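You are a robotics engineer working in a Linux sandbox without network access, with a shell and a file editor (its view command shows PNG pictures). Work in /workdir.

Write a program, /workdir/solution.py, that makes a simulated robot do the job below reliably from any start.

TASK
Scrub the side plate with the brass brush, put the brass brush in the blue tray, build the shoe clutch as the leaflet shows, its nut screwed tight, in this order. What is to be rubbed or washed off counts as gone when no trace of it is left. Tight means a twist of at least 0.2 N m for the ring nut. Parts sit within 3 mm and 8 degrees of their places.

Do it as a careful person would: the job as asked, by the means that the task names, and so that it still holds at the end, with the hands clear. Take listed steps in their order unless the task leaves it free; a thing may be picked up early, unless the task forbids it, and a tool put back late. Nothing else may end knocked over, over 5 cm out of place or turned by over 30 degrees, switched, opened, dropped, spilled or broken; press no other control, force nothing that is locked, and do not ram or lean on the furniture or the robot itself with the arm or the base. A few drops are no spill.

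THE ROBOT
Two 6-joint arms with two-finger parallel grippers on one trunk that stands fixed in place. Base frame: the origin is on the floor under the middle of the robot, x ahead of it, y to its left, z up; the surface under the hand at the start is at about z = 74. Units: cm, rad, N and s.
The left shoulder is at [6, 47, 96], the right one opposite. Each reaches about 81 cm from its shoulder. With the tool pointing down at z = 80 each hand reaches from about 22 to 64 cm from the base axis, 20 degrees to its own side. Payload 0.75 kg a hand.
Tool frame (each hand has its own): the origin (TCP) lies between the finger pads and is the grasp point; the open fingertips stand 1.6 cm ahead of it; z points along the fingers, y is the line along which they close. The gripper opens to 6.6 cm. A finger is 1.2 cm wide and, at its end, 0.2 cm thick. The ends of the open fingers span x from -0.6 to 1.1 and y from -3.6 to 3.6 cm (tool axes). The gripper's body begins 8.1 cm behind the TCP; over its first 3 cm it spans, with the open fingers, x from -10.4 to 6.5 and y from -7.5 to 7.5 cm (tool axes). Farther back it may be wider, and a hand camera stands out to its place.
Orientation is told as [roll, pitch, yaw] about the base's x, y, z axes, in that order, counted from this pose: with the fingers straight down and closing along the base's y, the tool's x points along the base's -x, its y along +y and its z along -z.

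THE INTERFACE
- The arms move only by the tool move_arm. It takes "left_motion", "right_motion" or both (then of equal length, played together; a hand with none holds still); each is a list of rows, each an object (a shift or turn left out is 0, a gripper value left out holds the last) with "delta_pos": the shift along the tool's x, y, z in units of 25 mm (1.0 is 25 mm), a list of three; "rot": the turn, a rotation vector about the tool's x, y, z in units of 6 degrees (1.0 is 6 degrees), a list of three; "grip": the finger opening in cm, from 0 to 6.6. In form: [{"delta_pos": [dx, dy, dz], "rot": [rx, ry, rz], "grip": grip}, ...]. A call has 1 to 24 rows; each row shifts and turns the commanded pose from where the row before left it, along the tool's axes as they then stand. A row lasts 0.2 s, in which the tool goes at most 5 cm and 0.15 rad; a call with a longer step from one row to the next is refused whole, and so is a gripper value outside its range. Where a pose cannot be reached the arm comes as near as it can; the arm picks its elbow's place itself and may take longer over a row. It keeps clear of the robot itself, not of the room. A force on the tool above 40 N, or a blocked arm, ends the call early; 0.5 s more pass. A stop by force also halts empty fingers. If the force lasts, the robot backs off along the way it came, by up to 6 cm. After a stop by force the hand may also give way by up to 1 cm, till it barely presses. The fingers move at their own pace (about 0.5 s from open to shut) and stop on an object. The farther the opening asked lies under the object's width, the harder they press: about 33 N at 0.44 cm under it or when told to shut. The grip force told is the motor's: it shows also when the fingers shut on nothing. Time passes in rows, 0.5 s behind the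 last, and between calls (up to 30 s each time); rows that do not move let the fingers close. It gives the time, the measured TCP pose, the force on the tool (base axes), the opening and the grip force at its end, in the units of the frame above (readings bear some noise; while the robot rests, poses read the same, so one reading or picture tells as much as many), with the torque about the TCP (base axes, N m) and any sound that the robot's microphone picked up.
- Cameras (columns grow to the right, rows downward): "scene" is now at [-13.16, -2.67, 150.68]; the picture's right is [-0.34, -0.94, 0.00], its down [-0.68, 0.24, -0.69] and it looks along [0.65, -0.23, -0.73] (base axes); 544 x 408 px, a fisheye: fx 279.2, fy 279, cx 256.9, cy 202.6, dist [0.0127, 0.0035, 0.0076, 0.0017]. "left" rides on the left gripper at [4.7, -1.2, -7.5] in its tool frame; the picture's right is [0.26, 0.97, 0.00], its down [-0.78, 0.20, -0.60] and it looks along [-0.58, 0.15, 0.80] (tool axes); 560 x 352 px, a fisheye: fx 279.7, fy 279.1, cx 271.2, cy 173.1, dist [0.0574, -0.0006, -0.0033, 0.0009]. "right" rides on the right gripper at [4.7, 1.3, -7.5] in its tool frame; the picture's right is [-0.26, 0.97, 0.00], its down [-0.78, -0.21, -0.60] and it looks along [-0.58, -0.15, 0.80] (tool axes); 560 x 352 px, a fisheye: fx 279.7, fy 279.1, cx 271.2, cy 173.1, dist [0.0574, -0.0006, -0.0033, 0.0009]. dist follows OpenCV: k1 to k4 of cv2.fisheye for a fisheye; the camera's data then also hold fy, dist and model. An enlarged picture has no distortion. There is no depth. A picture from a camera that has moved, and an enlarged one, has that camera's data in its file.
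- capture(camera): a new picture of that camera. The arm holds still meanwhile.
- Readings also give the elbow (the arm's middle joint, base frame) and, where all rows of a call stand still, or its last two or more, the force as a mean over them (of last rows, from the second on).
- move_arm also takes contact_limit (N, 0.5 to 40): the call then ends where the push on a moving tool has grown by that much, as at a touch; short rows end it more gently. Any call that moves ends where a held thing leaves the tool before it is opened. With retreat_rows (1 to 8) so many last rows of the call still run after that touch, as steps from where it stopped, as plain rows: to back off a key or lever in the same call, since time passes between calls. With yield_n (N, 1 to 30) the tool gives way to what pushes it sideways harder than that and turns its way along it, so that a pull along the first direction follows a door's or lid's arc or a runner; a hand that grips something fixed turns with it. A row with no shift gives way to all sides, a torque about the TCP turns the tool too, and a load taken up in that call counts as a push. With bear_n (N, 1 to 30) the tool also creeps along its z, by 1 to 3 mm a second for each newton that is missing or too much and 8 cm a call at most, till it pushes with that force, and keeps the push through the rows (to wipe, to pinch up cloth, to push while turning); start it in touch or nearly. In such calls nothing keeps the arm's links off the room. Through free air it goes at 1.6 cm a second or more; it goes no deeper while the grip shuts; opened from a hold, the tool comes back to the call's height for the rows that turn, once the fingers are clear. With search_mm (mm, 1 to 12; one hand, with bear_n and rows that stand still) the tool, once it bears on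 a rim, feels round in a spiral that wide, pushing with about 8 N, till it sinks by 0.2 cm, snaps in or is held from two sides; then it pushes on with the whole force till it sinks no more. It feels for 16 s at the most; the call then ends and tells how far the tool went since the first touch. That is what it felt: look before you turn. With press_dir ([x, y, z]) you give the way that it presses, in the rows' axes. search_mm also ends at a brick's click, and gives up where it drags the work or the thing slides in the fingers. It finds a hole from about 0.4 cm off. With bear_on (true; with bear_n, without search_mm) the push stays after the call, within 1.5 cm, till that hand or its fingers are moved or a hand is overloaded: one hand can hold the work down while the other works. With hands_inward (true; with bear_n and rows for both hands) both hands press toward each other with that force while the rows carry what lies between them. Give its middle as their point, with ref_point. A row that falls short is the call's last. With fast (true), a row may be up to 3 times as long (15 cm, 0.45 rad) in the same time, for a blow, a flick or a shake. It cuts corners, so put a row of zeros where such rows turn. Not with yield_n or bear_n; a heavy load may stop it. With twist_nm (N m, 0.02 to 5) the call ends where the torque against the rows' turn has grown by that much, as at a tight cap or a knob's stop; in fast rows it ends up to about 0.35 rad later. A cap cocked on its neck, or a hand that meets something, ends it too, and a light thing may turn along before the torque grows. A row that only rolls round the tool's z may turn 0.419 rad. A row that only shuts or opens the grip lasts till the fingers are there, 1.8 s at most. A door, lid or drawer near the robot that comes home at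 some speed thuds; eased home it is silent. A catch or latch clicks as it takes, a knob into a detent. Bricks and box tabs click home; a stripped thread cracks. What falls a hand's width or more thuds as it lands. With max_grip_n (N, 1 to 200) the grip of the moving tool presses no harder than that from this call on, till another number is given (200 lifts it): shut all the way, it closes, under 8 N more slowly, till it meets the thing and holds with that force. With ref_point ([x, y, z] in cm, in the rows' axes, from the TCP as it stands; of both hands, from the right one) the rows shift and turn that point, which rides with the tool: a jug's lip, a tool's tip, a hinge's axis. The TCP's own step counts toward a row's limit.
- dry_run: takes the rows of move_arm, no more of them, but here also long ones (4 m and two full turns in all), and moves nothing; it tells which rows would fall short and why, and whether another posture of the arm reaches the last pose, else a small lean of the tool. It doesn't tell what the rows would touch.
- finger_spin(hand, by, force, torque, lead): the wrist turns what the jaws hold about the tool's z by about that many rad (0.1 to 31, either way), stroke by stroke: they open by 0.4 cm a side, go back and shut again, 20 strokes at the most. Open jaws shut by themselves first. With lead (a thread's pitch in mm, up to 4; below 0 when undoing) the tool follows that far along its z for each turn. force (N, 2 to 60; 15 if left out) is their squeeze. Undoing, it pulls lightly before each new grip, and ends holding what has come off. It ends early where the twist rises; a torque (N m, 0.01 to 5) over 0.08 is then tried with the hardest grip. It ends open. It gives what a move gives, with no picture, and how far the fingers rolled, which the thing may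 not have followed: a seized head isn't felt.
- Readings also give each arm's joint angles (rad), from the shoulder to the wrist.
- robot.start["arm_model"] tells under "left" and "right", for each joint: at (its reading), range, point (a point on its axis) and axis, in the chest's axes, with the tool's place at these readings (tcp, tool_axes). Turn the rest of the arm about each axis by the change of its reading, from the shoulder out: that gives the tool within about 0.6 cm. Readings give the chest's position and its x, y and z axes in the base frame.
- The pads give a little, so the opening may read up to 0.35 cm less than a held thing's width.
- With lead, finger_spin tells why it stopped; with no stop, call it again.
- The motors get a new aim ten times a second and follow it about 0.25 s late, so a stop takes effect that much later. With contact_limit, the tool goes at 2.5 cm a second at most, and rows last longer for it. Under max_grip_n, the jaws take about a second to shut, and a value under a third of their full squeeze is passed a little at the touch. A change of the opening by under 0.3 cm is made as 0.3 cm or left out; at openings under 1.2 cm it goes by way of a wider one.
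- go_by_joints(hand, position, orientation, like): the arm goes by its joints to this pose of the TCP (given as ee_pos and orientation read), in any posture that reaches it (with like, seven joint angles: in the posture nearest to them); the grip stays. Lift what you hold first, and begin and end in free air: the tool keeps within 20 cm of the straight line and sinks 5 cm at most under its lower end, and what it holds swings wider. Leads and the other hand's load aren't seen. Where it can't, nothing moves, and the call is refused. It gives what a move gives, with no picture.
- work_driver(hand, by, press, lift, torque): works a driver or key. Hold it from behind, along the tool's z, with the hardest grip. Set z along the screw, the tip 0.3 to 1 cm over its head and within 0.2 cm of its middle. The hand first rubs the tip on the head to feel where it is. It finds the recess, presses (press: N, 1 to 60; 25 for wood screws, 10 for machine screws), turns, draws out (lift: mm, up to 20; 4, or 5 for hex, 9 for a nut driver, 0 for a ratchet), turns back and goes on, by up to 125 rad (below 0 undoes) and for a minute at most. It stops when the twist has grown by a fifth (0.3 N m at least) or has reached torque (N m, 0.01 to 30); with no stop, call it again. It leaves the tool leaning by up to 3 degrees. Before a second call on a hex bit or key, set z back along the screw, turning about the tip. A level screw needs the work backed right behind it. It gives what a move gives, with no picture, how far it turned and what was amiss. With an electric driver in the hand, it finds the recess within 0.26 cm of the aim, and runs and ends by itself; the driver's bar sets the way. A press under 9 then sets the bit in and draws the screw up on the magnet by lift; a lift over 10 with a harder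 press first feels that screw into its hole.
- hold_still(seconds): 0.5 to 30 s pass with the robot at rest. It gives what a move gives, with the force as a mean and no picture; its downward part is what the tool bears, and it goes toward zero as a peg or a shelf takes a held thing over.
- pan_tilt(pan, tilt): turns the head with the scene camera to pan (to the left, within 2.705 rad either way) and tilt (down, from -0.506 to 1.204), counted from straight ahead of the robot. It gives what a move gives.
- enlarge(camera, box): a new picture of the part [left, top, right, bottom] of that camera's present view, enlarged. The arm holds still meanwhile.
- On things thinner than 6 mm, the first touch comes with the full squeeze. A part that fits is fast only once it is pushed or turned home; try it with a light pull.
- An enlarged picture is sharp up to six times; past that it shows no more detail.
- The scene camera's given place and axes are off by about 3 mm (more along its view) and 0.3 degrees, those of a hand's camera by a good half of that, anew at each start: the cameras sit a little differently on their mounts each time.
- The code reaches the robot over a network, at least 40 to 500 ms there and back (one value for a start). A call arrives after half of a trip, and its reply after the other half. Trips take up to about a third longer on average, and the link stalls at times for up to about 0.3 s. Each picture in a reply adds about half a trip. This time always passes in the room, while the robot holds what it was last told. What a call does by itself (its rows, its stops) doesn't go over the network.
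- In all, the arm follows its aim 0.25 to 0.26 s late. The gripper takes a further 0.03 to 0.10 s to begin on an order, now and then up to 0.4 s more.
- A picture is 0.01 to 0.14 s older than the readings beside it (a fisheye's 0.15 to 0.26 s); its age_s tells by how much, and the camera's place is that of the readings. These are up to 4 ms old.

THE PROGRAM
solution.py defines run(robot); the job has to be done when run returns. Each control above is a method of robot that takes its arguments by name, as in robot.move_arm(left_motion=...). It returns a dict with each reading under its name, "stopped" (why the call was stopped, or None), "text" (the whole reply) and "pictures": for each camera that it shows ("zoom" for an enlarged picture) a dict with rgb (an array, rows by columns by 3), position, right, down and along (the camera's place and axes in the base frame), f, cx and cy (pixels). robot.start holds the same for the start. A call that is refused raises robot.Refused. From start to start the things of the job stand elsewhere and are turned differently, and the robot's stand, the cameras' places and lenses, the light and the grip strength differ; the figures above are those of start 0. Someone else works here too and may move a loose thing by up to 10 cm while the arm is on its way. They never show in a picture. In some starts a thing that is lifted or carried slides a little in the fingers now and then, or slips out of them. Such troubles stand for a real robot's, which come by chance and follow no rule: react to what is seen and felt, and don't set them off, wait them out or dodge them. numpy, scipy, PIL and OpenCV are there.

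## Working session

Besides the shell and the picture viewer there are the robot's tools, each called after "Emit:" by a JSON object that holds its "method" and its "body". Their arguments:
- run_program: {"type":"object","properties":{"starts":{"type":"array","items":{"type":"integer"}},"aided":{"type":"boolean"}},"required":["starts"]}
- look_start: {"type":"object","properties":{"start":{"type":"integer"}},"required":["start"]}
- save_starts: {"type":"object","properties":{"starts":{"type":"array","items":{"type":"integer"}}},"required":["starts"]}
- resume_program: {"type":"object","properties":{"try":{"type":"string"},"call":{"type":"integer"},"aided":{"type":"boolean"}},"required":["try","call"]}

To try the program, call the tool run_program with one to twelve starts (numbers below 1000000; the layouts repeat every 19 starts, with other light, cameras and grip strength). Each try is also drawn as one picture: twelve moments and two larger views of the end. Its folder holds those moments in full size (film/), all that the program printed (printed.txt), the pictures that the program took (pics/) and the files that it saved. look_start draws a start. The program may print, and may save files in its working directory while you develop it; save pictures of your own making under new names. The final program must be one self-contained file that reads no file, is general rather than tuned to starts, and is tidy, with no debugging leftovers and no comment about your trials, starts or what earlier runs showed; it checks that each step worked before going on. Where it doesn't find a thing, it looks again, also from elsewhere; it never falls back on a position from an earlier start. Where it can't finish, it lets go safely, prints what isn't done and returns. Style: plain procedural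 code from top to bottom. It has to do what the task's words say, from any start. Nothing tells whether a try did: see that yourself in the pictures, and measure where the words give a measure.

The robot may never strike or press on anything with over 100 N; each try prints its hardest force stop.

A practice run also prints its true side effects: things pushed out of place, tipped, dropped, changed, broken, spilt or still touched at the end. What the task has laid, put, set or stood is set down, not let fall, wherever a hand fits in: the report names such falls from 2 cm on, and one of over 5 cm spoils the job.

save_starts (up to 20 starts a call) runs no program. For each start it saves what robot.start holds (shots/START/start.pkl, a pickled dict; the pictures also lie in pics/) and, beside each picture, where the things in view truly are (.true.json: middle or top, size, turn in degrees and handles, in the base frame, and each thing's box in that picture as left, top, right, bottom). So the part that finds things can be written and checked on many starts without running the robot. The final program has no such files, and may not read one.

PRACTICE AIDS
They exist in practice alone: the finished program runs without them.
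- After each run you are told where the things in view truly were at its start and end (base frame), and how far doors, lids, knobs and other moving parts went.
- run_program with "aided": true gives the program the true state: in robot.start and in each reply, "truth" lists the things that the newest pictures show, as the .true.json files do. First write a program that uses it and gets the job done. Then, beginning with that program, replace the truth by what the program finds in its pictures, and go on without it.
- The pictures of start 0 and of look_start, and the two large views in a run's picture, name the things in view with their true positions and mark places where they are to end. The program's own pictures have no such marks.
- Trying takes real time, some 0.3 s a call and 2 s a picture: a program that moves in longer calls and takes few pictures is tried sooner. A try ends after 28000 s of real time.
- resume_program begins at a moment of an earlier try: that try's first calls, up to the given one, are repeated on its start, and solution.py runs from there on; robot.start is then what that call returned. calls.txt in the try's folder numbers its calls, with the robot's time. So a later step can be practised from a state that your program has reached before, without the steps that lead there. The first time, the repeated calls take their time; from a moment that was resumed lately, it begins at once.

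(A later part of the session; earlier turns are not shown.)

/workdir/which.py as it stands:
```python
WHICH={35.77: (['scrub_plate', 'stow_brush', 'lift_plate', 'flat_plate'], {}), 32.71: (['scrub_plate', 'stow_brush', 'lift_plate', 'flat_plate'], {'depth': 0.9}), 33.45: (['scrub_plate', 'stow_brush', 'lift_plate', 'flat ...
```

```bash
cd /workdir && cat src/f_plan.py src/g_hands.py
```

```text
# ---------------------------------------------------------------- choosing grasps and ways

TIP = np.array([0.28, 0.0, 1.66])  # the middle between the fingertips, in the tool's frame
STAND_OFF = 4.5


def finger_points(opening):
    """Points on the two fingers, in the tool's frame."""
    points = []
    for back in (0, 0.5, 1.1, 1.8, 2.5, 3.1, 3.7, 4.3, 4.9, 5.7, 6.6):
        xs = np.linspace(-0.205 - 0.36 * back, 0.757 + 0.21 * back, 3 + int(0.7 * back))
        points += [(x, opening / 2 + min(0.29 + 0.42 * back, 2.8), TIP[2] - back) for x in xs]
        points += [(x, opening / 2 + 0.02 + 0.096 * back, TIP[2] - back) for x in xs[[0, -1]]]
    return np.array([points, np.array(points) * [1, -1, 1]])


def body_points():
    """Points on the gripper's body, its camera and its camera bracket."""
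    boxes = [((-3, 3, 4), (-7.5, 7.5, 8), (-11, -8.1, 2)), ((-10.4, -4.8, 4), (-2.6, 2.6, 3), (-13, -8.1, 2)),
             ((4.3, 6.5, 2), (-2.6, 2.6, 3), (-11, -8.1, 2)), ((3.6, 5.6, 2), (-2.4, 2.4, 3), (-6.9, -6.9, 1)),
             ((-3.2, 2.6, 3), (-6.3, 6.3, 6), (-6.3, -6.3, 1)), ((-3.5, 3.5, 2), (-4, 4, 2), (-20, -14, 3))]
    return np.vstack([list(itertools.product(*(np.linspace(*span) for span in box))) for box in boxes])


BODY = body_points()


def placed(poses, points):
    """The same points in each of a stack of poses."""
    return np.einsum("nij,kj->nki", poses[:, :3, :3], points) + poses[:, None, :3, 3]


def hand_gaps(tools, opening, things):
    """For each tool pose, the least gap between the things and the fingers, and the body."""
    fingers = gap_to(things, placed(tools, finger_points(opening).reshape(-1, 3))).min(1)
    return fingers, gap_to(things, placed(tools, BODY)).min(1)


PAD = np.vstack([line(a, b, 0.05)[:, :3] for a, b in itertools.pairwise([(-1.5, 0, -2), (-0.205, 0, 1.66), (0.757, 0, 1.66), (1.51, 0, -2)])])


def pinches(point, closing, width, pitches, cost=0.0):
    """Grasps (the tool's pose in the thing's frame, width, cost) with the pads on either side of a point."""
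    for pitch, flip in itertools.product(rad(pitches), (1, -1)):
        z = turn(pitch * closing) @ -UP
        axes = np.c_[np.cross(flip * closing, z), flip * closing, z]
        tip = point + 0.6 * np.sin(pitch) * np.cross(UP, closing)
        yield frame(tip - axes @ TIP, axes), width, cost + 0.25 * np.sin(pitch) ** 2 + 0.1 * (axes[2, 0] > 0.1)


def wall_pinches(angle, inner, outer, top, depth, lean, cost=0.0):
    """Grasps across a curved wall, so deep below its top, with the hand leaning outward to clear the shaft.

    The inner pad bears on the wall with both its edges, so the wall centres itself on that chord."""
    outward, ahead = polar(1, angle), polar(1, angle + 90)
    for pose, _, total in pinches(O, outward, 0, SWINGS, cost):
        pad = apply(pose, PAD)
        rise = top - depth - pad[:, 2].min()
        span = pad[pad[:, 2] + rise < top] @ ahead
        chord = np.sqrt(inner ** 2 - np.ptp(span) ** 2 / 4)
        pose = shifted(pose, (chord + outer) / 2 * outward - (span.min() + span.max()) / 2 * ahead + rise * UP)
        yield turned_about(pose, polar(chord, angle, top), rad(lean) * ahead), round(outer - chord, 1), total


def grasp_table(*groups):
    poses, widths, costs = zip(*itertools.chain(*groups))
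    return dict(pose=np.array(poses), width=np.array(widths), cost=np.array(costs))


def some(grasps, which):
    return {key: values[which] for key, values in grasps.items()}


def both_ways(*pitches):
    return sorted({sign * pitch for pitch in pitches for sign in (1, -1)})


SWINGS = both_ways(0, 12, 24, 33, 40, 47, 54)
ALL_ROUND = SWINGS + both_ways(60, 120, 130, 140, 150, 165, 180)
GRASPS = {
    "shoe": grasp_table(*(wall_pinches(a, 2.443, 4.895, SHOE_HEIGHT, 0.75, 5, abs(a - 38) / 150) for a in range(20, 66, 9))),
    "plate": grasp_table(*(wall_pinches(a, 1.87, 4.8, 0.2, 0.57, 13) for a in range(0, 360, 3) if a % 120 > 90)),
    "drum": grasp_table(*(pinches(3.45 * UP, polar(1, a), 4.0, SWINGS) for a in range(0, 180, 10))),
    "nut": grasp_table(*(pinches(0.62 * UP, polar(1, a), 2.81, ALL_ROUND) for a in range(0, 180, 10))),
    "brush": grasp_table(*(pinches([x, 0, 2.0], polar(1, 90), 1.6, SWINGS, abs(x + 2) / 30) for x in (-5.5, -2))),
}


def opening_for(width):
    return min(OPEN, width + 1.5)


def backed_off(tools, distance):
    return tools @ frame(-distance * UP)


def raised_by(poses, height):
    return frame(height * UP) @ poses


def reach_ease(hand, tools, rise):
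    """1 where the arm has room to spare at these poses, above and behind them; below 0 where it has none."""
    rooms = [joint_room(hand, poses) for poses in (tools, raised_by(tools, rise), backed_off(tools, STAND_OFF))]
    return np.where(tools[..., 2, 2] < -0.45, np.minimum(np.min(rooms, 0) / 0.25, 1), -9)


def grasp_ease(hand, name, poses, grasps, rise=2.0, play=None):
    """As reach_ease, for grasps of a thing at these poses, counting also the room around the hand."""
    tools = poses @ grasps["pose"]
    ease = reach_ease(hand, tools, rise)
    for width in np.unique(grasps["width"]):
        which = np.flatnonzero((ease > -0.3) & (grasps["width"] == width))
        if len(which):
            things = things_near(tools[which, :3, 3].mean(0), 20 + np.ptp(tools[which, :3, 3], axis=0).max(), but=[name])
            opening = opening_for(width) if play is None else width + play
            fingers, body = hand_gaps(tools[which], opening, things)
            behind = hand_gaps(backed_off(tools[which], 2.0), opening, things)[0]
            ease[which] = np.min([ease[which], (np.minimum(fingers, behind) - 0.03) / 0.22, (body - 0.3) / 1.2], 0)
    return ease


def goal_options(name, goals, grasps, rise, hands):
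    """For each hand, the ease of each grasp at the goal that suits it best, and that goal's number."""
    options = {}
    for hand in hands:
        eases = np.array([reach_ease(hand, goal @ grasps["pose"], rise) for goal in goals])
        for k in range(len(goals)):
            worthwhile = (eases[k] > -0.3) & (eases[k] >= np.sort(eases, 0)[-min(3, len(goals))])
            eases[k, ~worthwhile] = -9
            eases[k, worthwhile] = grasp_ease(hand, name, goals[k], some(grasps, worthwhile), rise, 0.15)
        options[hand] = (eases.max(0), eases.argmax(0))
    return options


def free_spots(name):
    """Upright poses of a thing on the board or on the table to its left, well clear of the other things."""
    thing = world[name][0]
    lying = rot_y(rad(-5.5)) if thing is BRUSH else UPRIGHT
    lift = -apply(frame(axes=lying), thing["skin"] - thing["middle"])[:, 2].min()
    others = things_near(O, np.inf, but=[name, "board"]) + [(dict(BOARD, boxes=BOARD["boxes"][2:]), pose_of("board"))]
    found = []
    for low, high, z in (((-15, -25), (15, 25), 0.0), ((-21, 27.5), (1, 41), TABLE_Z - BOARD_Z)):
        spots = np.array([posed_at(thing, np.array([x, y, z + lift]), rot_z(rad(yaw)) @ lying)
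                          for x in np.arange(low[0] + 2, high[0], 2.5) for y in np.arange(low[1] + 3, high[1], 2.5)
                          for yaw in range(0, 360, 90 if thing["period"] == 0 else 15)])
        points = placed(spots, thing["skin"][::1 + len(thing["skin"]) // 40])
        inside = ((points[..., :2] > low) & (points[..., :2] < high)).all((1, 2))
        points[..., 2] = 1.2
        found += list(pose_of("board") @ spots[inside][gap_to(others, apply(pose_of("board"), points[inside])).min(1) > 1.8])
    return np.array(found)


def plan_move(name, goals, final_grasps, rise, hands=HANDS, detours=2):
    """The next move that brings a thing to one of the goals, by way of free spots if need be.

    Gives (merit, hand, grasp, pose to bring it to, whether that is a goal)."""
    finals = goal_options(name, goals, final_grasps, rise, hands)
    plans = [(-9, None, None, None, False)]
    for hand, (ease, goal) in finals.items():
        usable = np.flatnonzero(ease > -0.3)
        grasps = some(final_grasps, usable)
        both = np.minimum(ease[usable], grasp_ease(hand, name, pose_of(name), grasps))
        merits = np.where(both > 0, both + 0.45, 3 * both) - grasps["cost"]
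        plans += [(merits[k], hand, some(grasps, k), goals[goal[usable[k]]], True) for k in np.argsort(-merits)[:1]]
    if max(plan[0] for plan in plans) < 0.95:
        plans += plans_by_spot(name, finals, final_grasps, detours)
    return max(plans, key=lambda plan: plan[0])


def plans_by_spot(name, finals, final_grasps, detours):
    """Moves that set a thing down where one of the final grasps can take it."""
    spots, grasps = free_spots(name), GRASPS[world[name][0]["name"]]

    def best_few(hand, table, ease):
        return [(hand, table, k, ease[k]) for k in np.argsort(table["cost"] - ease)[:24] if ease[k] > -0.2]

    def best_at_spots(options):
        merits = np.array([np.minimum(ease, reach_ease(hand, spots @ table["pose"][k], 2.0)) - table["cost"][k]
                           for hand, table, k, ease in options])
        return merits.max(0), [options[k] for k in merits.argmax(0)]

    def merit_at(spot, hand, table, k, ease):
        return min(ease, grasp_ease(hand, name, spot, some(table, [k]))[0]) - table["cost"][k]

    firsts = [o for hand in HANDS for o in best_few(hand, grasps, grasp_ease(hand, name, pose_of(name), grasps))]
    seconds = [o for hand, (ease, _) in finals.items() for o in best_few(hand, final_grasps, ease)]
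    if not (firsts and seconds and len(spots)):
        return []
    (first_merit, first), (second_merit, second) = best_at_spots(firsts), best_at_spots(seconds)
    way = 0.002 * norm(spots[:, :3, 3] - pose_of(name)[:3, 3], axis=1)
    plans = []
    for s in np.argsort(way - np.minimum(first_merit, second_merit) - 0.2 * (first_merit + second_merit))[:60]:
        merits, (hand, table, k, _) = (merit_at(spots[s], *first[s]), merit_at(spots[s], *second[s])), first[s]
        plans.append((0.8 * min(merits) + 0.2 * max(merits) - way[s], hand, some(table, k), spots[s], False))
    if detours > 1 and max(plan[0] for plan in plans) < 0.3:
        good = [s for s in np.argsort(-second_merit)[:300:10] if merit_at(spots[s], *second[s]) > 0.4]
        if good:
            merit, hand, grasp, spot, _ = plan_move(name, spots[good], grasps, 2.0, HANDS, 1)
            plans.append((min(merit, 1) - 0.4, hand, grasp, spot, False))
    return plans


def raised(hand, pose, z):
    """The pose lifted to height z, and drawn toward the shoulder as far as the arm needs."""
    if z <= pose[2, 3]:
        return pose
    pose = raised_by(pose, z - pose[2, 3])
    for _ in range(20):
        if joints_for(hand, as_read(hand, pose))[2] < 0.75:
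            pose = shifted(pose, polar(-0.5, np.degrees(bearing(hand, pose[:3, 3]))))
    return pose


def hand_points(hand, opening=None):
    """Points on the hand and on its load, in the tool's frame."""
    arm = arms[hand]
    load = [apply(arm["in_hand"], world[arm["holds"]][0]["skin"])] if arm["holds"] else []
    return np.vstack([BODY, *finger_points(opening or arm["width"]), *load])


def travel(robot, hand, goal, opening=None):
    """Go to a true pose by the lowest way that keeps the hand and its load clear of everything."""
    start, points = tool_pose(hand), hand_points(hand, opening)
    things, best = things_near(O, np.inf, but=[arms[hand]["holds"]]), (-np.inf, None)
    for z in (0, 83, 87, 91, 95, 100):
        corners = [start, raised(hand, start, z), raised(hand, goal, z), goal]
        path = [pose for a, b in zip(corners, corners[1:]) if a is not b for pose in by_joints(hand, a, b)]
        poses = np.array([start] + [between(a, b, share) for a, b in zip([start] + path, path) for share in (0.33, 0.67, 1)])
        gaps = gap_to(things, placed(poses, points)).min(1)
        wanted = np.minimum(*(gaps[end] + 0.25 * norm(poses[:, :3, 3] - poses[end, :3, 3], axis=1) for end in (0, -1)))
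        best = max(best, ((gaps - np.minimum(wanted, 2.5)).min() - 0.005 * z, path), key=lambda way: way[0])
        if best[0] + 0.005 * z > -0.3:
            break
    move(robot, hand, best[1], opening)


def park(robot, hand):
    if norm(tool_pose(hand)[:3, 3] - park_pose(hand)[:3, 3]) > 4:
        travel(robot, hand, park_pose(hand))


# ---------------------------------------------------------------- looking, taking and putting down

def hand_mask(picture, clouds):
    mask = np.zeros(picture["rgb"].shape[:2], np.uint8)
    for points in clouds:
        cv2.fillConvexPoly(mask, cv2.convexHull(np.round(project(picture, points)).astype(np.int32)), 1)
    return cv2.dilate(mask, np.ones((9, 9)))


def hand_picture(robot, hand, point, radius):
    arm, tool = arms[hand], tool_pose(hand)
    picture = zoom(robot, hand, seen_from(arm["lens"], tool @ arm["mount"]), point, radius)
    picture["mask"] = hand_mask(picture, apply(tool, finger_points(arm["width"])))
    return picture


def near_guesses(picture, thing, pose, reach):
    sight = unit(apply(pose, thing["middle"]) - picture["position"])
    return [shifted(pose, share * reach * sight) for share in ((-0.5, 0, 0.5) if reach > 1 else (0,))]


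def see_thing(picture, name, reach):
    """Where a thing that lies within reach of its expected place appears in a hand's picture."""
    thing, pose = world[name]
    others = things_near(middle_of(name), thing["radius"], but=[name, "board", "surroundings"])
    pose, quality = fit(picture, thing, near_guesses(picture, thing, pose, reach), reach, others, (1.0, 0.1))
    if quality < 0.35:
        raise Failed(f"the {name} is not where it was seen")
    return pose


def see_load(picture, hand):
    """Find how the held thing lies in the hand; it may have slid, or swung about the pads."""
    arm = arms[hand]
    thing, view = world[arm["holds"]][0], seen_from(picture, arm["mount"])
    slack = (0.4, 0.2, 0.4, 0.1, 0.25, 0.15)
    best = fit(view, thing, [arm["in_hand"]], 0.4, (), slack)
    if best[1] < 0.6:
        guesses = [turned_about(arm["in_hand"], TIP, rad([0, swing, spin])) for swing in range(-36, 37, 9) for spin in (-10, 0, 10)]
        best = max(best, fit(view, thing, guesses, 1.0, (), slack, 5), key=lambda found: found[1])
    if best[1] < 0.35:
        raise Failed(f"the {arm['holds']} is not seen in the {hand} hand")
    arm["in_hand"] = best[0]
    carry_along(hand)


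def look_at_load(robot, hand):
    name = arms[hand]["holds"]
    point = (middle_of(name) + apply(tool_pose(hand), TIP)) / 2
    see_load(hand_picture(robot, hand, point, world[name][0]["radius"] + 1.5), hand)


def look_at(robot, hand, fixture, reach=0.4):
    """Find where the hand truly is by a thing that stands still, and how its load lies in it."""
    load = arms[hand]["holds"]
    picture = hand_picture(robot, hand, (middle_of(fixture) + middle_of(load or fixture)) / 2, 9)
    if load:
        see_load(picture, hand)
    correct_hand(hand, pose_of(fixture) @ inverse(see_thing(picture, fixture, reach)) @ tool_pose(hand))


def viewpoint(hand, tool):
    """A pose drawn back along the camera's line of sight till the hand and its load are well clear."""
    away, points = unit(0.35 * UP - (tool @ arms[hand]["mount"])[:3, 2]), hand_points(hand)
    things = things_near(tool[:3, 3], 25, but=[arms[hand]["holds"]])
    poses = [shifted(tool, distance * away) for distance in range(3, 13)]
    return next((pose for pose in poses if gap_to(things, apply(pose, points)).min() > 2), poses[-1])


def go(robot, hand, tool, opening=None):
    move(robot, hand, straight(tool_pose(hand), tool), opening)


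def take(robot, hand, name, grasp):
    """Take a thing by sight and lift it."""
    arm, thing = arms[hand], world[name][0]

    def look(reach):
        point = (middle_of(name) + apply(pose_of(name) @ grasp["pose"], TIP)) / 2
        seen = see_thing(hand_picture(robot, hand, point, thing["radius"] + reach + 1), name, reach)
        too_high = apply(seen, thing["middle"])[2] - middle_of(name)[2]
        world[name] = (thing, raised_by(seen, -too_high))
        correct_hand(hand, raised_by(tool_pose(hand), -too_high))
        return pose_of(name) @ grasp["pose"]

    travel(robot, hand, backed_off(pose_of(name) @ grasp["pose"], STAND_OFF), opening_for(grasp["width"]))
    go(robot, hand, backed_off(look(2.5), 2.2))
    tool = look(0.7)
    for _ in range(3):
        follow(robot, hand, straight(tool_pose(hand), tool))
        tool = look(0.5)
        beside, above = norm((tool_pose(hand) - tool)[:2, 3]), (tool_pose(hand) - tool)[2, 3]
        if beside < 0.3 and -0.25 < above < 0.1:
            break
    in_hand = inverse(tool_pose(hand)) @ pose_of(name)
    set_grip(robot, hand, 0)
    if not -0.7 < arm["width"] - grasp["width"] < 0.4:
        raise Failed(f"the fingers shut to {arm['width']:.1f} cm on the {name}")
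    arm.update(holds=name, in_hand=shifted(inverse(grasp["pose"]), (in_hand - inverse(grasp["pose"]))[:3, 3] * [1, 0, 1]))
    move(robot, hand, [raised_by(tool_pose(hand), rise) for rise in (0.2, 0.5, 0.9, 1.6, 2.5)])
    look_at_load(robot, hand)


def let_go(robot, hand, play=1.4):
    """Open the fingers by so much and draw them back."""
    arm = arms[hand]
    arm["holds"] = None
    set_grip(robot, hand, arm["width"] + play)
    follow(robot, hand, straight(tool_pose(hand), raised_by(backed_off(tool_pose(hand), 3.5), 0.5)))


def put_down(robot, hand, pose):
    """Set the load down in a pose; the arm is soft, so it may aim a little too low."""
    arm = arms[hand]
    travel(robot, hand, raised_by(pose, 2.5) @ inverse(arm["in_hand"]))
    look_at_load(robot, hand)
    go(robot, hand, raised_by(pose, 1.2) @ inverse(arm["in_hand"]))
    follow(robot, hand, straight(tool_pose(hand), raised_by(pose, -0.3) @ inverse(arm["in_hand"]), 0.5))
    world[arm["holds"]] = (world[arm["holds"]][0], pose)
    let_go(robot, hand)


def use_hand(robot, hand):
    park(robot, HANDS[hand == "left"])


def fetch(robot, name, goals, grasps, rise, hands=HANDS):
    """Get a thing into a hand that can bring it to one of the goals. Gives that hand and goal."""
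    if name not in world:
        raise Failed(f"the {name} is not in sight")
    for _ in range(4):
        merit, hand, grasp, pose, is_goal = plan_move(name, goals, grasps, rise, hands)
        if merit < -0.6:
            raise Failed(f"no hand can take the {name} where it is to go")
        use_hand(robot, hand)
        take(robot, hand, name, grasp)
        if is_goal:
            return hand, pose
        put_down(robot, hand, pose)
    raise Failed(f"the {name} was set down and taken again to no avail")
```

```bash
cd /workdir && cat src/h_scrub.py src/i_build.py src/y_main.py log_tail.py; python3 build.py log_tail.py exp2.py which.py; timeout 500 python3 fake.py 3 | tail -20
```

```text
# ---------------------------------------------------------------- scrubbing

BRISTLES = np.array([6.35, 0.0, 0.0])
HEAD_GRASP = some(grasp_table(pinches(BRISTLES + 1.15 * UP, polar(1, 90), 1.3, [-5])), [0])
SCRUB = dict(depth=0.4, tilt=0.0, radius=3.5, rounds=3, rows=3)


def brush_on_plate(azimuth, yaw, rise, side=0.0, tilt=0.0):
    """The bristles on the plate's ring at an azimuth; with the same yaw, the handle lies across the centre."""
    axes = rot_z(rad(yaw)) @ rot_y(rad(tilt))
    point = pose_of("plate")[:3, 3] + polar(SCRUB["radius"], azimuth, 0.2 + rise) + polar(side, azimuth + 90)
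    return frame(point - axes @ BRISTLES, axes)


def scrub_plate(robot):
    if "plate" not in world:
        raise Failed("the plate is not in sight")
    hand, _ = fetch(robot, "brush", [brush_on_plate(a, a, 0.5) for a in range(0, 360, 30)], HEAD_GRASP, 3.0, ["left"])
    arm = arms[hand]

    def tool(*place):
        return brush_on_plate(*place) @ inverse(arm["in_hand"])

    neutral = min(range(0, 360, 3), key=lambda a: abs(joints_for(hand, as_read(hand, tool(a, a, 0)))[5]))
    places = sorted((wrap(np.degrees(yaw_of(pose_of("plate"))) + 60 * k - neutral, 360), k % 2) for k in range(6))
    for number in range(SCRUB["rounds"]):
        for count, (angle, unsupported) in enumerate(places[::(-1) ** number]):
            azimuth, yaw, tilt = neutral + angle, neutral + np.clip(angle, -158, 158), SCRUB["tilt"] * unsupported
            if not count:
                travel(robot, hand, tool(azimuth, yaw, 3.0, 0, tilt))
                look_at(robot, hand, "plate", 2.5)
            move(robot, hand, by_joints(hand, tool_pose(hand), tool(azimuth, yaw, 1.2, 0, tilt)))
            look_at(robot, hand, "plate", 0.8)
            follow(robot, hand, straight(tool_pose(hand), tool(azimuth, yaw, -SCRUB["depth"], 0, tilt), 0.6))
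            sides = 2.4 * np.sin(np.pi / SCRUB["rows"] * np.arange(1, 8 * SCRUB["rows"] + 1))
            follow(robot, hand, [tool(azimuth, yaw, -SCRUB["depth"], side, tilt) for side in sides])
            scrubbed(robot, hand)
            go(robot, hand, tool(azimuth, yaw, 1.2))
        inspect_plate(robot, hand)


def scrubbed(robot, hand):
    pass


def inspect_plate(robot, hand):
    travel(robot, hand, shifted(tool_pose(hand), [-2, 14, 8]))
    zoom(robot, "scene", head["lens"], middle_of("plate"), 6)


def stow_brush(robot):
    goals = [pose_of("tray") @ frame((0, 0, 0.45), rot_z(rad(a)) @ rot_y(rad(-2))) for a in (0, 180)]
    hand = next((hand for hand in HANDS if arms[hand]["holds"] == "brush"), None)
    if hand:
        goal = max(goals, key=lambda goal: joint_room(hand, goal @ inverse(arms[hand]["in_hand"])))
    else:
        hand, goal = fetch(robot, "brush", goals, GRASPS["brush"], 4.0)
    travel(robot, hand, raised_by(goal, 5) @ inverse(arms[hand]["in_hand"]))
    look_at(robot, hand, "tray", 2.0)
    put_down(robot, hand, goal)


# ---------------------------------------------------------------- building the clutch

PLATE_SEAT, DRUM_SEAT, DRUM_WEB, SHAFT_STEP = DISC_TOP + SHOE_HEIGHT, 3.4, 2.45, 8.04
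NUT_SEAT, THREAD_TOP, THREAD_PITCH = DRUM_SEAT + DRUM_HEIGHT, 9.2, 0.175
HOLES = {"shoe": [polar(PIN_CIRCLE, 0), polar(PIN_CIRCLE, 72)], "plate": [polar(PIN_CIRCLE, a) for a in (0, 120, 240)],
         "drum": [O], "nut": [O]}


def on_holder(z, degrees=0.0):
    return pose_of("holder") @ frame(z * UP, rot_z(rad(degrees)))


def at_height(goal, z):
    return raised_by(goal, pose_of("holder")[2, 3] + z - goal[2, 3])


def misfit(name, goal):
    """How far beside and how far above their places the holes of a part are, at the worst."""
    holes = HOLES[world[name][0]["name"]]
    error = apply(pose_of(name), holes) - apply(goal, holes)
    return norm(error[:, :2], axis=1).max(), error[:, 2].max()


def load_to(hand, pose):
    """The tool pose that brings the load to a pose, if the arm can get there."""
    tool = pose @ inverse(arms[hand]["in_hand"])
    if joint_room(hand, tool) < -0.1:
        raise Failed(f"the {arms[hand]['holds']} lies so in the hand that its place is out of reach")
    return tool


def hover(robot, hand, goal, look, tolerance):
    """Bring the load to a pose in free air, correcting by sight till its holes are in line."""
    for _ in range(5):
        settle(robot, hand, load_to(hand, goal))
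        look()
        if misfit(arms[hand]["holds"], goal)[0] < tolerance:
            break


def sink(robot, hand, goal, look):
    """Lower the load straight down, then if need be toward the goal and harder. Gives whether it went down."""
    name = arms[hand]["holds"]
    for extra in (0.0, 0.3):
        aim = raised_by(goal, -extra) if extra else raised_by(pose_of(name), (goal - pose_of(name))[2, 3])
        follow(robot, hand, straight(tool_pose(hand), load_to(hand, aim), 0.35))
        look()
        if misfit(name, goal)[1] < 0.3:
            return True
    return False


def slip_over(robot, hand, goal, top, depth, look, tolerance=0.07):
    """Bring the holes of the load over pins that end at height top, and so deep onto them."""
    for _ in range(4):
        hover(robot, hand, at_height(goal, top + 0.4), look, tolerance)
        if sink(robot, hand, at_height(goal, top - depth), look):
            return
        follow(robot, hand, [raised_by(tool_pose(hand), 0.5)])
    raise Failed(f"the {arms[hand]['holds']} does not go on")


def approach_holder(robot, hand, goal):
    travel(robot, hand, viewpoint(hand, load_to(hand, goal)))
    look_at(robot, hand, "holder", 2.5)
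    travel(robot, hand, load_to(hand, goal))
    look_at(robot, hand, "holder", 0.8)


def check_seat(robot, hand, name, seat):
    """Look whether a part that was let go lies in its seat, and count it as built if so."""
    part, bare = world.pop(name)[0], world["holder"]
    built[name] = (part, inverse(bare[1]) @ seat)
    whole = (assembly_shape(), bare[1])
    del built[name]
    picture = hand_picture(robot, hand, middle_of("holder"), 7)
    seen, _ = fit(picture, whole[0], [whole[1]], 0.8, (), (0.5, 0.05))
    picture = seen_from(picture, whole[1] @ inverse(seen) @ camera_pose(picture))
    world[name] = (part, seat)
    world[name] = (part, see_thing(picture, name, 0.8))
    beside, above = misfit(name, seat)
    if beside > 0.2 or above > 0.2:
        raise Failed(f"the {name} lies {beside:.1f} cm beside and {above:.1f} cm above its seat")
    built[name] = (world.pop(name)[0], inverse(bare[1]) @ seat)
    world["holder"] = whole


def fit_shoe(robot):
    taken = [yaw_of(seat) for _, seat in built.values()]
    goals = [on_holder(DISC_TOP + 0.6, a) for a in (0, 120, 240) if all(abs(wrap(rad(a) - b)) > 1 for b in taken)]
    name = next((name for name in SHOES if name in world), None)
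    if not name:
        raise Failed("no loose shoe is in sight")
    hand, goal = fetch(robot, name, goals, GRASPS["shoe"], 3.0)

    def look():
        look_at(robot, hand, "holder")

    approach_holder(robot, hand, at_height(goal, PIN_TOP + 1.3))
    slip_over(robot, hand, goal, PIN_TOP, 0.7, look)
    if not any(sink(robot, hand, goal, look) for _ in range(3)):
        raise Failed(f"the {name} does not go on its second pin")
    let_go(robot, hand, 0.7)
    check_seat(robot, hand, name, at_height(goal, DISC_TOP))


def fit_plate(robot):
    hand, goal = fetch(robot, "plate", [on_holder(PIN_TOP - 0.35, a) for a in (0, 120, 240)], GRASPS["plate"], 6.0)

    def look():
        look_at(robot, hand, "holder")

    approach_holder(robot, hand, at_height(goal, SHAFT_TOP + 1.0))
    hover(robot, hand, at_height(goal, SHAFT_TOP + 0.5), look, 0.3)
    go(robot, hand, load_to(hand, at_height(goal, PIN_TOP + 1.5)))
    look()
    slip_over(robot, hand, goal, PIN_TOP, 0.55, look)
    let_go(robot, hand, 0.7)
    check_seat(robot, hand, "plate", at_height(goal, PLATE_SEAT))


def look_from_head(robot, hand):
    """Find where the hand truly is by its load, seen from the head; its height is taken as known."""
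    arm, tool = arms[hand], tool_pose(hand)
    thing, pose = world[arm["holds"]]
    picture = zoom(robot, "scene", head["lens"], middle_of(arm["holds"]) - 3 * UP, 11)
    picture["mask"] = hand_mask(picture, [*apply(tool, finger_points(arm["width"])), apply(tool, BODY)])
    seen, quality = fit(picture, thing, [pose], 1.5, (), (0.5, 0.5, 0.5, 0.06, 0.06, 0.001))
    if quality < 0.35:
        raise Failed(f"the {arm['holds']} is not clear to see")
    middle = on_plane(picture, project(picture, apply(seen, thing["middle"])), middle_of(arm["holds"])[2])
    correct_hand(hand, posed_at(thing, middle, seen[:3, :3]) @ inverse(arm["in_hand"]))


def fit_drum(robot):
    hand, goal = fetch(robot, "drum", [on_holder(DRUM_SEAT, a) for a in range(0, 360, 10)], GRASPS["drum"], 7.5)

    def look():
        look_at_load(robot, hand)
        look_from_head(robot, hand)

    travel(robot, hand, load_to(hand, at_height(goal, SHAFT_TOP + 1.2)))
    look()
    slip_over(robot, hand, goal, SHAFT_TOP - DRUM_WEB + 0.3, 1.3, look, 0.12)
    for z in (SHAFT_STEP - DRUM_WEB - 0.9, DRUM_SEAT):
        if not any(sink(robot, hand, at_height(goal, z), look) for _ in range(3)):
            break
    let_go(robot, hand)
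    check_seat(robot, hand, "drum", goal)


def fit_nut(robot):
    """Set the nut on the end of the shaft, till it rests on the thread."""
    goals = [on_holder(THREAD_TOP + NUT_HEIGHT / 2, a) @ posed_at(NUT, O, way) for a in range(0, 360, 10) for way in (UPRIGHT, OVERTURNED)]
    hand, goal = fetch(robot, "nut", goals, GRASPS["nut"], 2.5)
    if goal[2, 2] < 0:
        flip = posed_at(NUT, NUT["middle"], OVERTURNED)
        goal, arms[hand]["in_hand"] = goal @ flip, arms[hand]["in_hand"] @ flip
        carry_along(hand)

    def look():
        look_at(robot, hand, "holder")

    approach_holder(robot, hand, at_height(goal, SHAFT_TOP + 1.6))
    slip_over(robot, hand, goal, SHAFT_TOP, 0.7, look)
    let_go(robot, hand)
    check_seat(robot, hand, "nut", goal)


def longest_stroke(nut):
    """The hand and grasp that can turn the nut farthest at one go, and the nut's yaw at both ends."""
    yaws, strokes = rad(np.arange(-270, 270, 3)), []
    poses = np.array([frame(nut[:3, 3], rot_z(yaw)) for yaw in yaws])
    things = things_near(nut[:3, 3], 30, but=["nut"])
    for hand, (grasp, _, _) in itertools.product(HANDS, pinches(0.7 * UP, polar(1, 0), 0, (33, 40, 45, 50, 55))):
        fingers, body = hand_gaps(poses @ grasp, OPEN, things)
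        elbow = joints_for(hand, as_read(hand, poses @ grasp))[:, 2]
        free = (joint_room(hand, poses @ grasp) > 0.03) & (elbow > 0.6) & (fingers > 0.2) & (body > 1.5)
        for is_free, run in itertools.groupby(range(len(yaws)), free.__getitem__):
            run = list(run)[:50]
            if is_free:
                strokes.append((len(run) - 10 * grasp[2, 2] - 10 * (grasp[2, 0] > 0), hand, grasp, yaws[run[-1]], yaws[run[0]]))
    if not strokes:
        raise Failed("no hand can turn the nut")
    return max(strokes, key=lambda stroke: stroke[0])[1:]


def screw_nut(robot):
    """Turn the nut down stroke by stroke, about its own axis, till it is tight."""
    height = built.pop("nut")[1][2, 3] if "nut" in built else pose_of("nut")[2, 3] - pose_of("holder")[2, 3]
    world.update(holder=(assembly_shape(), pose_of("holder")), nut=(NUT, on_holder(height)))
    hand, grasp, first, last = longest_stroke(on_holder(NUT_SEAT))
    arm, advance, errors = arms[hand], THREAD_PITCH * (first - last) / (2 * np.pi), {}

    def nut_at(yaw, z):
        return frame(on_holder(z)[:3, 3], rot_z(yaw))

    def stroke(*ends):
        """The way between two places of the nut (yaw, height); the arm's error differs from end to end."""
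        read = []
        for yaw, z in ends:
            arm.update(errors.get(yaw, {}))
            read.append(as_read(hand, nut_at(yaw, z) @ grasp) @ inverse(grasp))
        return [as_true(hand, between(*read, share) @ grasp) for share in np.linspace(0, 1, int((first - last) / 0.135) + 2)[1:]]

    def look(yaw):
        look_at(robot, hand, "holder", 0.6 if yaw in errors else 1.5)
        errors[yaw] = dict(offset=arm["offset"], twist=arm["twist"])

    use_hand(robot, hand)
    travel(robot, hand, backed_off(nut_at(first, height) @ grasp, 3.0), 4.6)
    look_at(robot, hand, "holder", 2.5)
    go(robot, hand, nut_at(first, height) @ grasp)
    for count in range(45):
        world["nut"] = (NUT, nut_at(first, height))
        for _ in range(3):
            look(first)
            if norm((tool_pose(hand) - pose_of("nut") @ grasp)[:3, 3]) < 0.2:
                break
            follow(robot, hand, [pose_of("nut") @ grasp])
        set_grip(robot, hand, 0)
        arm.update(holds="nut", in_hand=inverse(grasp))
        free = follow(robot, hand, stroke((first, height - 0.05), (last, height - advance - 0.1)), twist_nm=0.3)
        if free:
            look(last)
            height = pose_of("nut")[2, 3] - pose_of("holder")[2, 3]
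            misfit("nut", nut_at(last, NUT_SEAT))
        arm["holds"] = None
        set_grip(robot, hand, 4.6)
        if not free:
            break
        move(robot, hand, stroke((last, height + 0.1), (first, height)))
    let_go(robot, hand, 0.4)


# ---------------------------------------------------------------- the job

def get_ready(robot):
    wake_arms(robot)
    for hand in HANDS:
        move(robot, hand, by_joints(hand, tool_pose(hand), park_pose(hand)), OPEN)
        if arms[hand]["calibration"] < 0.8:
            calibrate_camera(hand, robot.capture(camera=hand)["pictures"][hand])
    robot.pan_tilt(pan=0.03, tilt=0.9)
    head["lens"] = robot.capture(camera="scene")["pictures"]["scene"]


def clear_view(robot):
    for hand in HANDS:
        park(robot, hand)
    survey(robot)


# ---- development only
import pickle, time as _time, os as _os
_LOG = open("log.txt", "w"); _N = [0, 0.0]
np.set_printoptions(precision=2, suppress=True, linewidth=200)
def say(*a):
    print(f"[{_N[0]} {_N[1]:.0f}]", *a, file=_LOG, flush=True)
class Spy:
    def __init__(s, r): s.r = r; s.start = r.start; s.Refused = r.Refused; s.last = r.start
    def __getattr__(s, n):
        def call(**k):
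            rep = getattr(s.r, n)(**k); _N[0] += 1; _N[1] = rep.get("t", _N[1])
            if "left_ee_pos" in rep: s.last = rep
            odd = [l for l in rep["text"].split("\n") if not l.startswith(("left_", "right_", "t:", "chest", "head pan", "truth")) and "joints allow" not in l and n not in ("enlarge", "capture")]
            if rep.get("stopped") or odd: say("  !", n, rep.get("stopped"), " | ".join(odd)[:400])
            return rep
        return call
def _state(): return dict(arms={h: {k: v for k, v in a.items() if k != "lens"} for h, a in arms.items()}, world={n: (t["name"], p) for n, (t, p) in world.items()}, built={n: (t["name"], p) for n, (t, p) in built.items()})
_zoom = zoom
def zoom(robot, camera, lens, point, radius):
    p = _zoom(robot, camera, lens, point, radius); p["n"] = _N[0]
    q = {k: v for k, v in p.items() if k != "rgb"}; q["jpg"] = cv2.imencode(".jpg", p["rgb"], [1, 97])[1]
    with open("looks.pkl", "ab") as f: pickle.dump(dict(n=_N[0], camera=camera, pic=q, state=_state()), f)
    return p
_fit = fit
def fit(picture, thing, guesses, reach, *a, **k):
    pose, q = _fit(picture, thing, guesses, reach, *a, **k)
    g = min(guesses, key=lambda g: norm(g - pose))
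    if "mask" in picture: say("    fit", thing["name"], f"q{q:.2f}", "d", apply(pose, thing["middle"]) - apply(g, thing["middle"]), "r", np.degrees(turn_vector(pose @ inverse(g))).round(1), len(guesses))
    with open("looks.pkl", "ab") as f: pickle.dump(dict(fit=picture.get("n"), name=thing["name"], pose=inverse(camera_pose(picture)) @ pose, q=q), f)
    return pose, q
_follow = follow
def follow(robot, hand, path, opening=None, **o):
    a = arms[hand]; w0 = a["way"].copy(); s = tool_pose(hand); ok = _follow(robot, hand, path, opening, **o); T = tool_pose(hand)
    dq = (joints_for(hand, a["read"]) - joints_for(hand, as_read(hand, path[-1]))) * 1000
    say("  move", hand[0], len(path), "to", path[-1][:3, 3], "by", path[-1][:3, 3] - s[:3, 3], "err", T[:3, 3] - path[-1][:3, 3], "dq", " ".join(f"{d:.0f}{'*' if x != y else ''}" for d, x, y in zip(dq, w0, a["way"])), "F", np.round(robot.last[hand + "_contact_force"]), f"w{a['width']:.2f} e{joints_for(hand, a['read'])[2]:.2f} tz{robot.last[hand + '_torque'][2]:.2f}", "" if ok else "STOP")
    return ok
def _traced(name, show=None):
    f = globals()[name]
    def g(*a, **k):
        say(name, *[x for x in a if isinstance(x, (str, float, int))]); t = _time.process_time()
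        try: r = f(*a, **k)
        except Failed as e: say(name, "FAILED", e); raise
        if show: say("   ->", name, show(a, r), f"cpu{_time.process_time() - t:.1f}")
        return r
    globals()[name] = g
def _pit(T): return f"p{np.degrees(np.arccos(-T[2, 2])):.0f}{'f' if T[2, 0] > .1 else ''}"
_traced("plan_move", lambda a, r: "none" if not r[1] else f"{r[1]} merit {r[0]:.2f} {_pit(pose_of(a[0]) @ r[2]['pose'])}>{_pit(r[3] @ r[2]['pose'])} to {r[3][:3, 3]} yaw {np.degrees(yaw_of(r[3])):.0f} goal {r[4]}")
_traced("survey", lambda a, r: {n: (middle_of(n).round(1).tolist(), round(np.degrees(lean_of(pose_of(n))))) for n in world if n not in ("surroundings",)})
_traced("take", lambda a, r: f"w {arms[a[1]]['width']} of {a[3]['width']} in hand d {apply(arms[a[1]]['in_hand'] @ a[3]['pose'], TIP) - TIP} r {np.degrees(turn_vector(arms[a[1]]['in_hand'] @ a[3]['pose'])).round(1)}")
_traced("longest_stroke", lambda a, r: f"{r[0]} {_pit(r[1])} {np.degrees(r[2:])}")
for _n in ("put_down", "let_go", "park", "check_seat", "slip_over", "sink", "approach_holder"): _traced(_n)
_correct = correct_hand
def correct_hand(hand, T):
    _correct(hand, T); a = arms[hand]; say("    hand", hand[0], "off", a["offset"], "twist", np.degrees(turn_vector(a["twist"])).round(1), "band", (a["band"] * 1000).round())
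_misfit = misfit
def misfit(name, goal):
    r = _misfit(name, goal); holes = HOLES[world[name][0]["name"]]
    say("    misfit", f"z{goal[2, 3] - BOARD_Z:.2f}", *(apply(pose_of(name), holes) - apply(goal, holes)), "r", np.degrees(turn_vector(pose_of(name) @ inverse(goal))).round(1))
    return r
1650 lines
sim 325 calls 192 pics 75 cpu 7 real min 16
```

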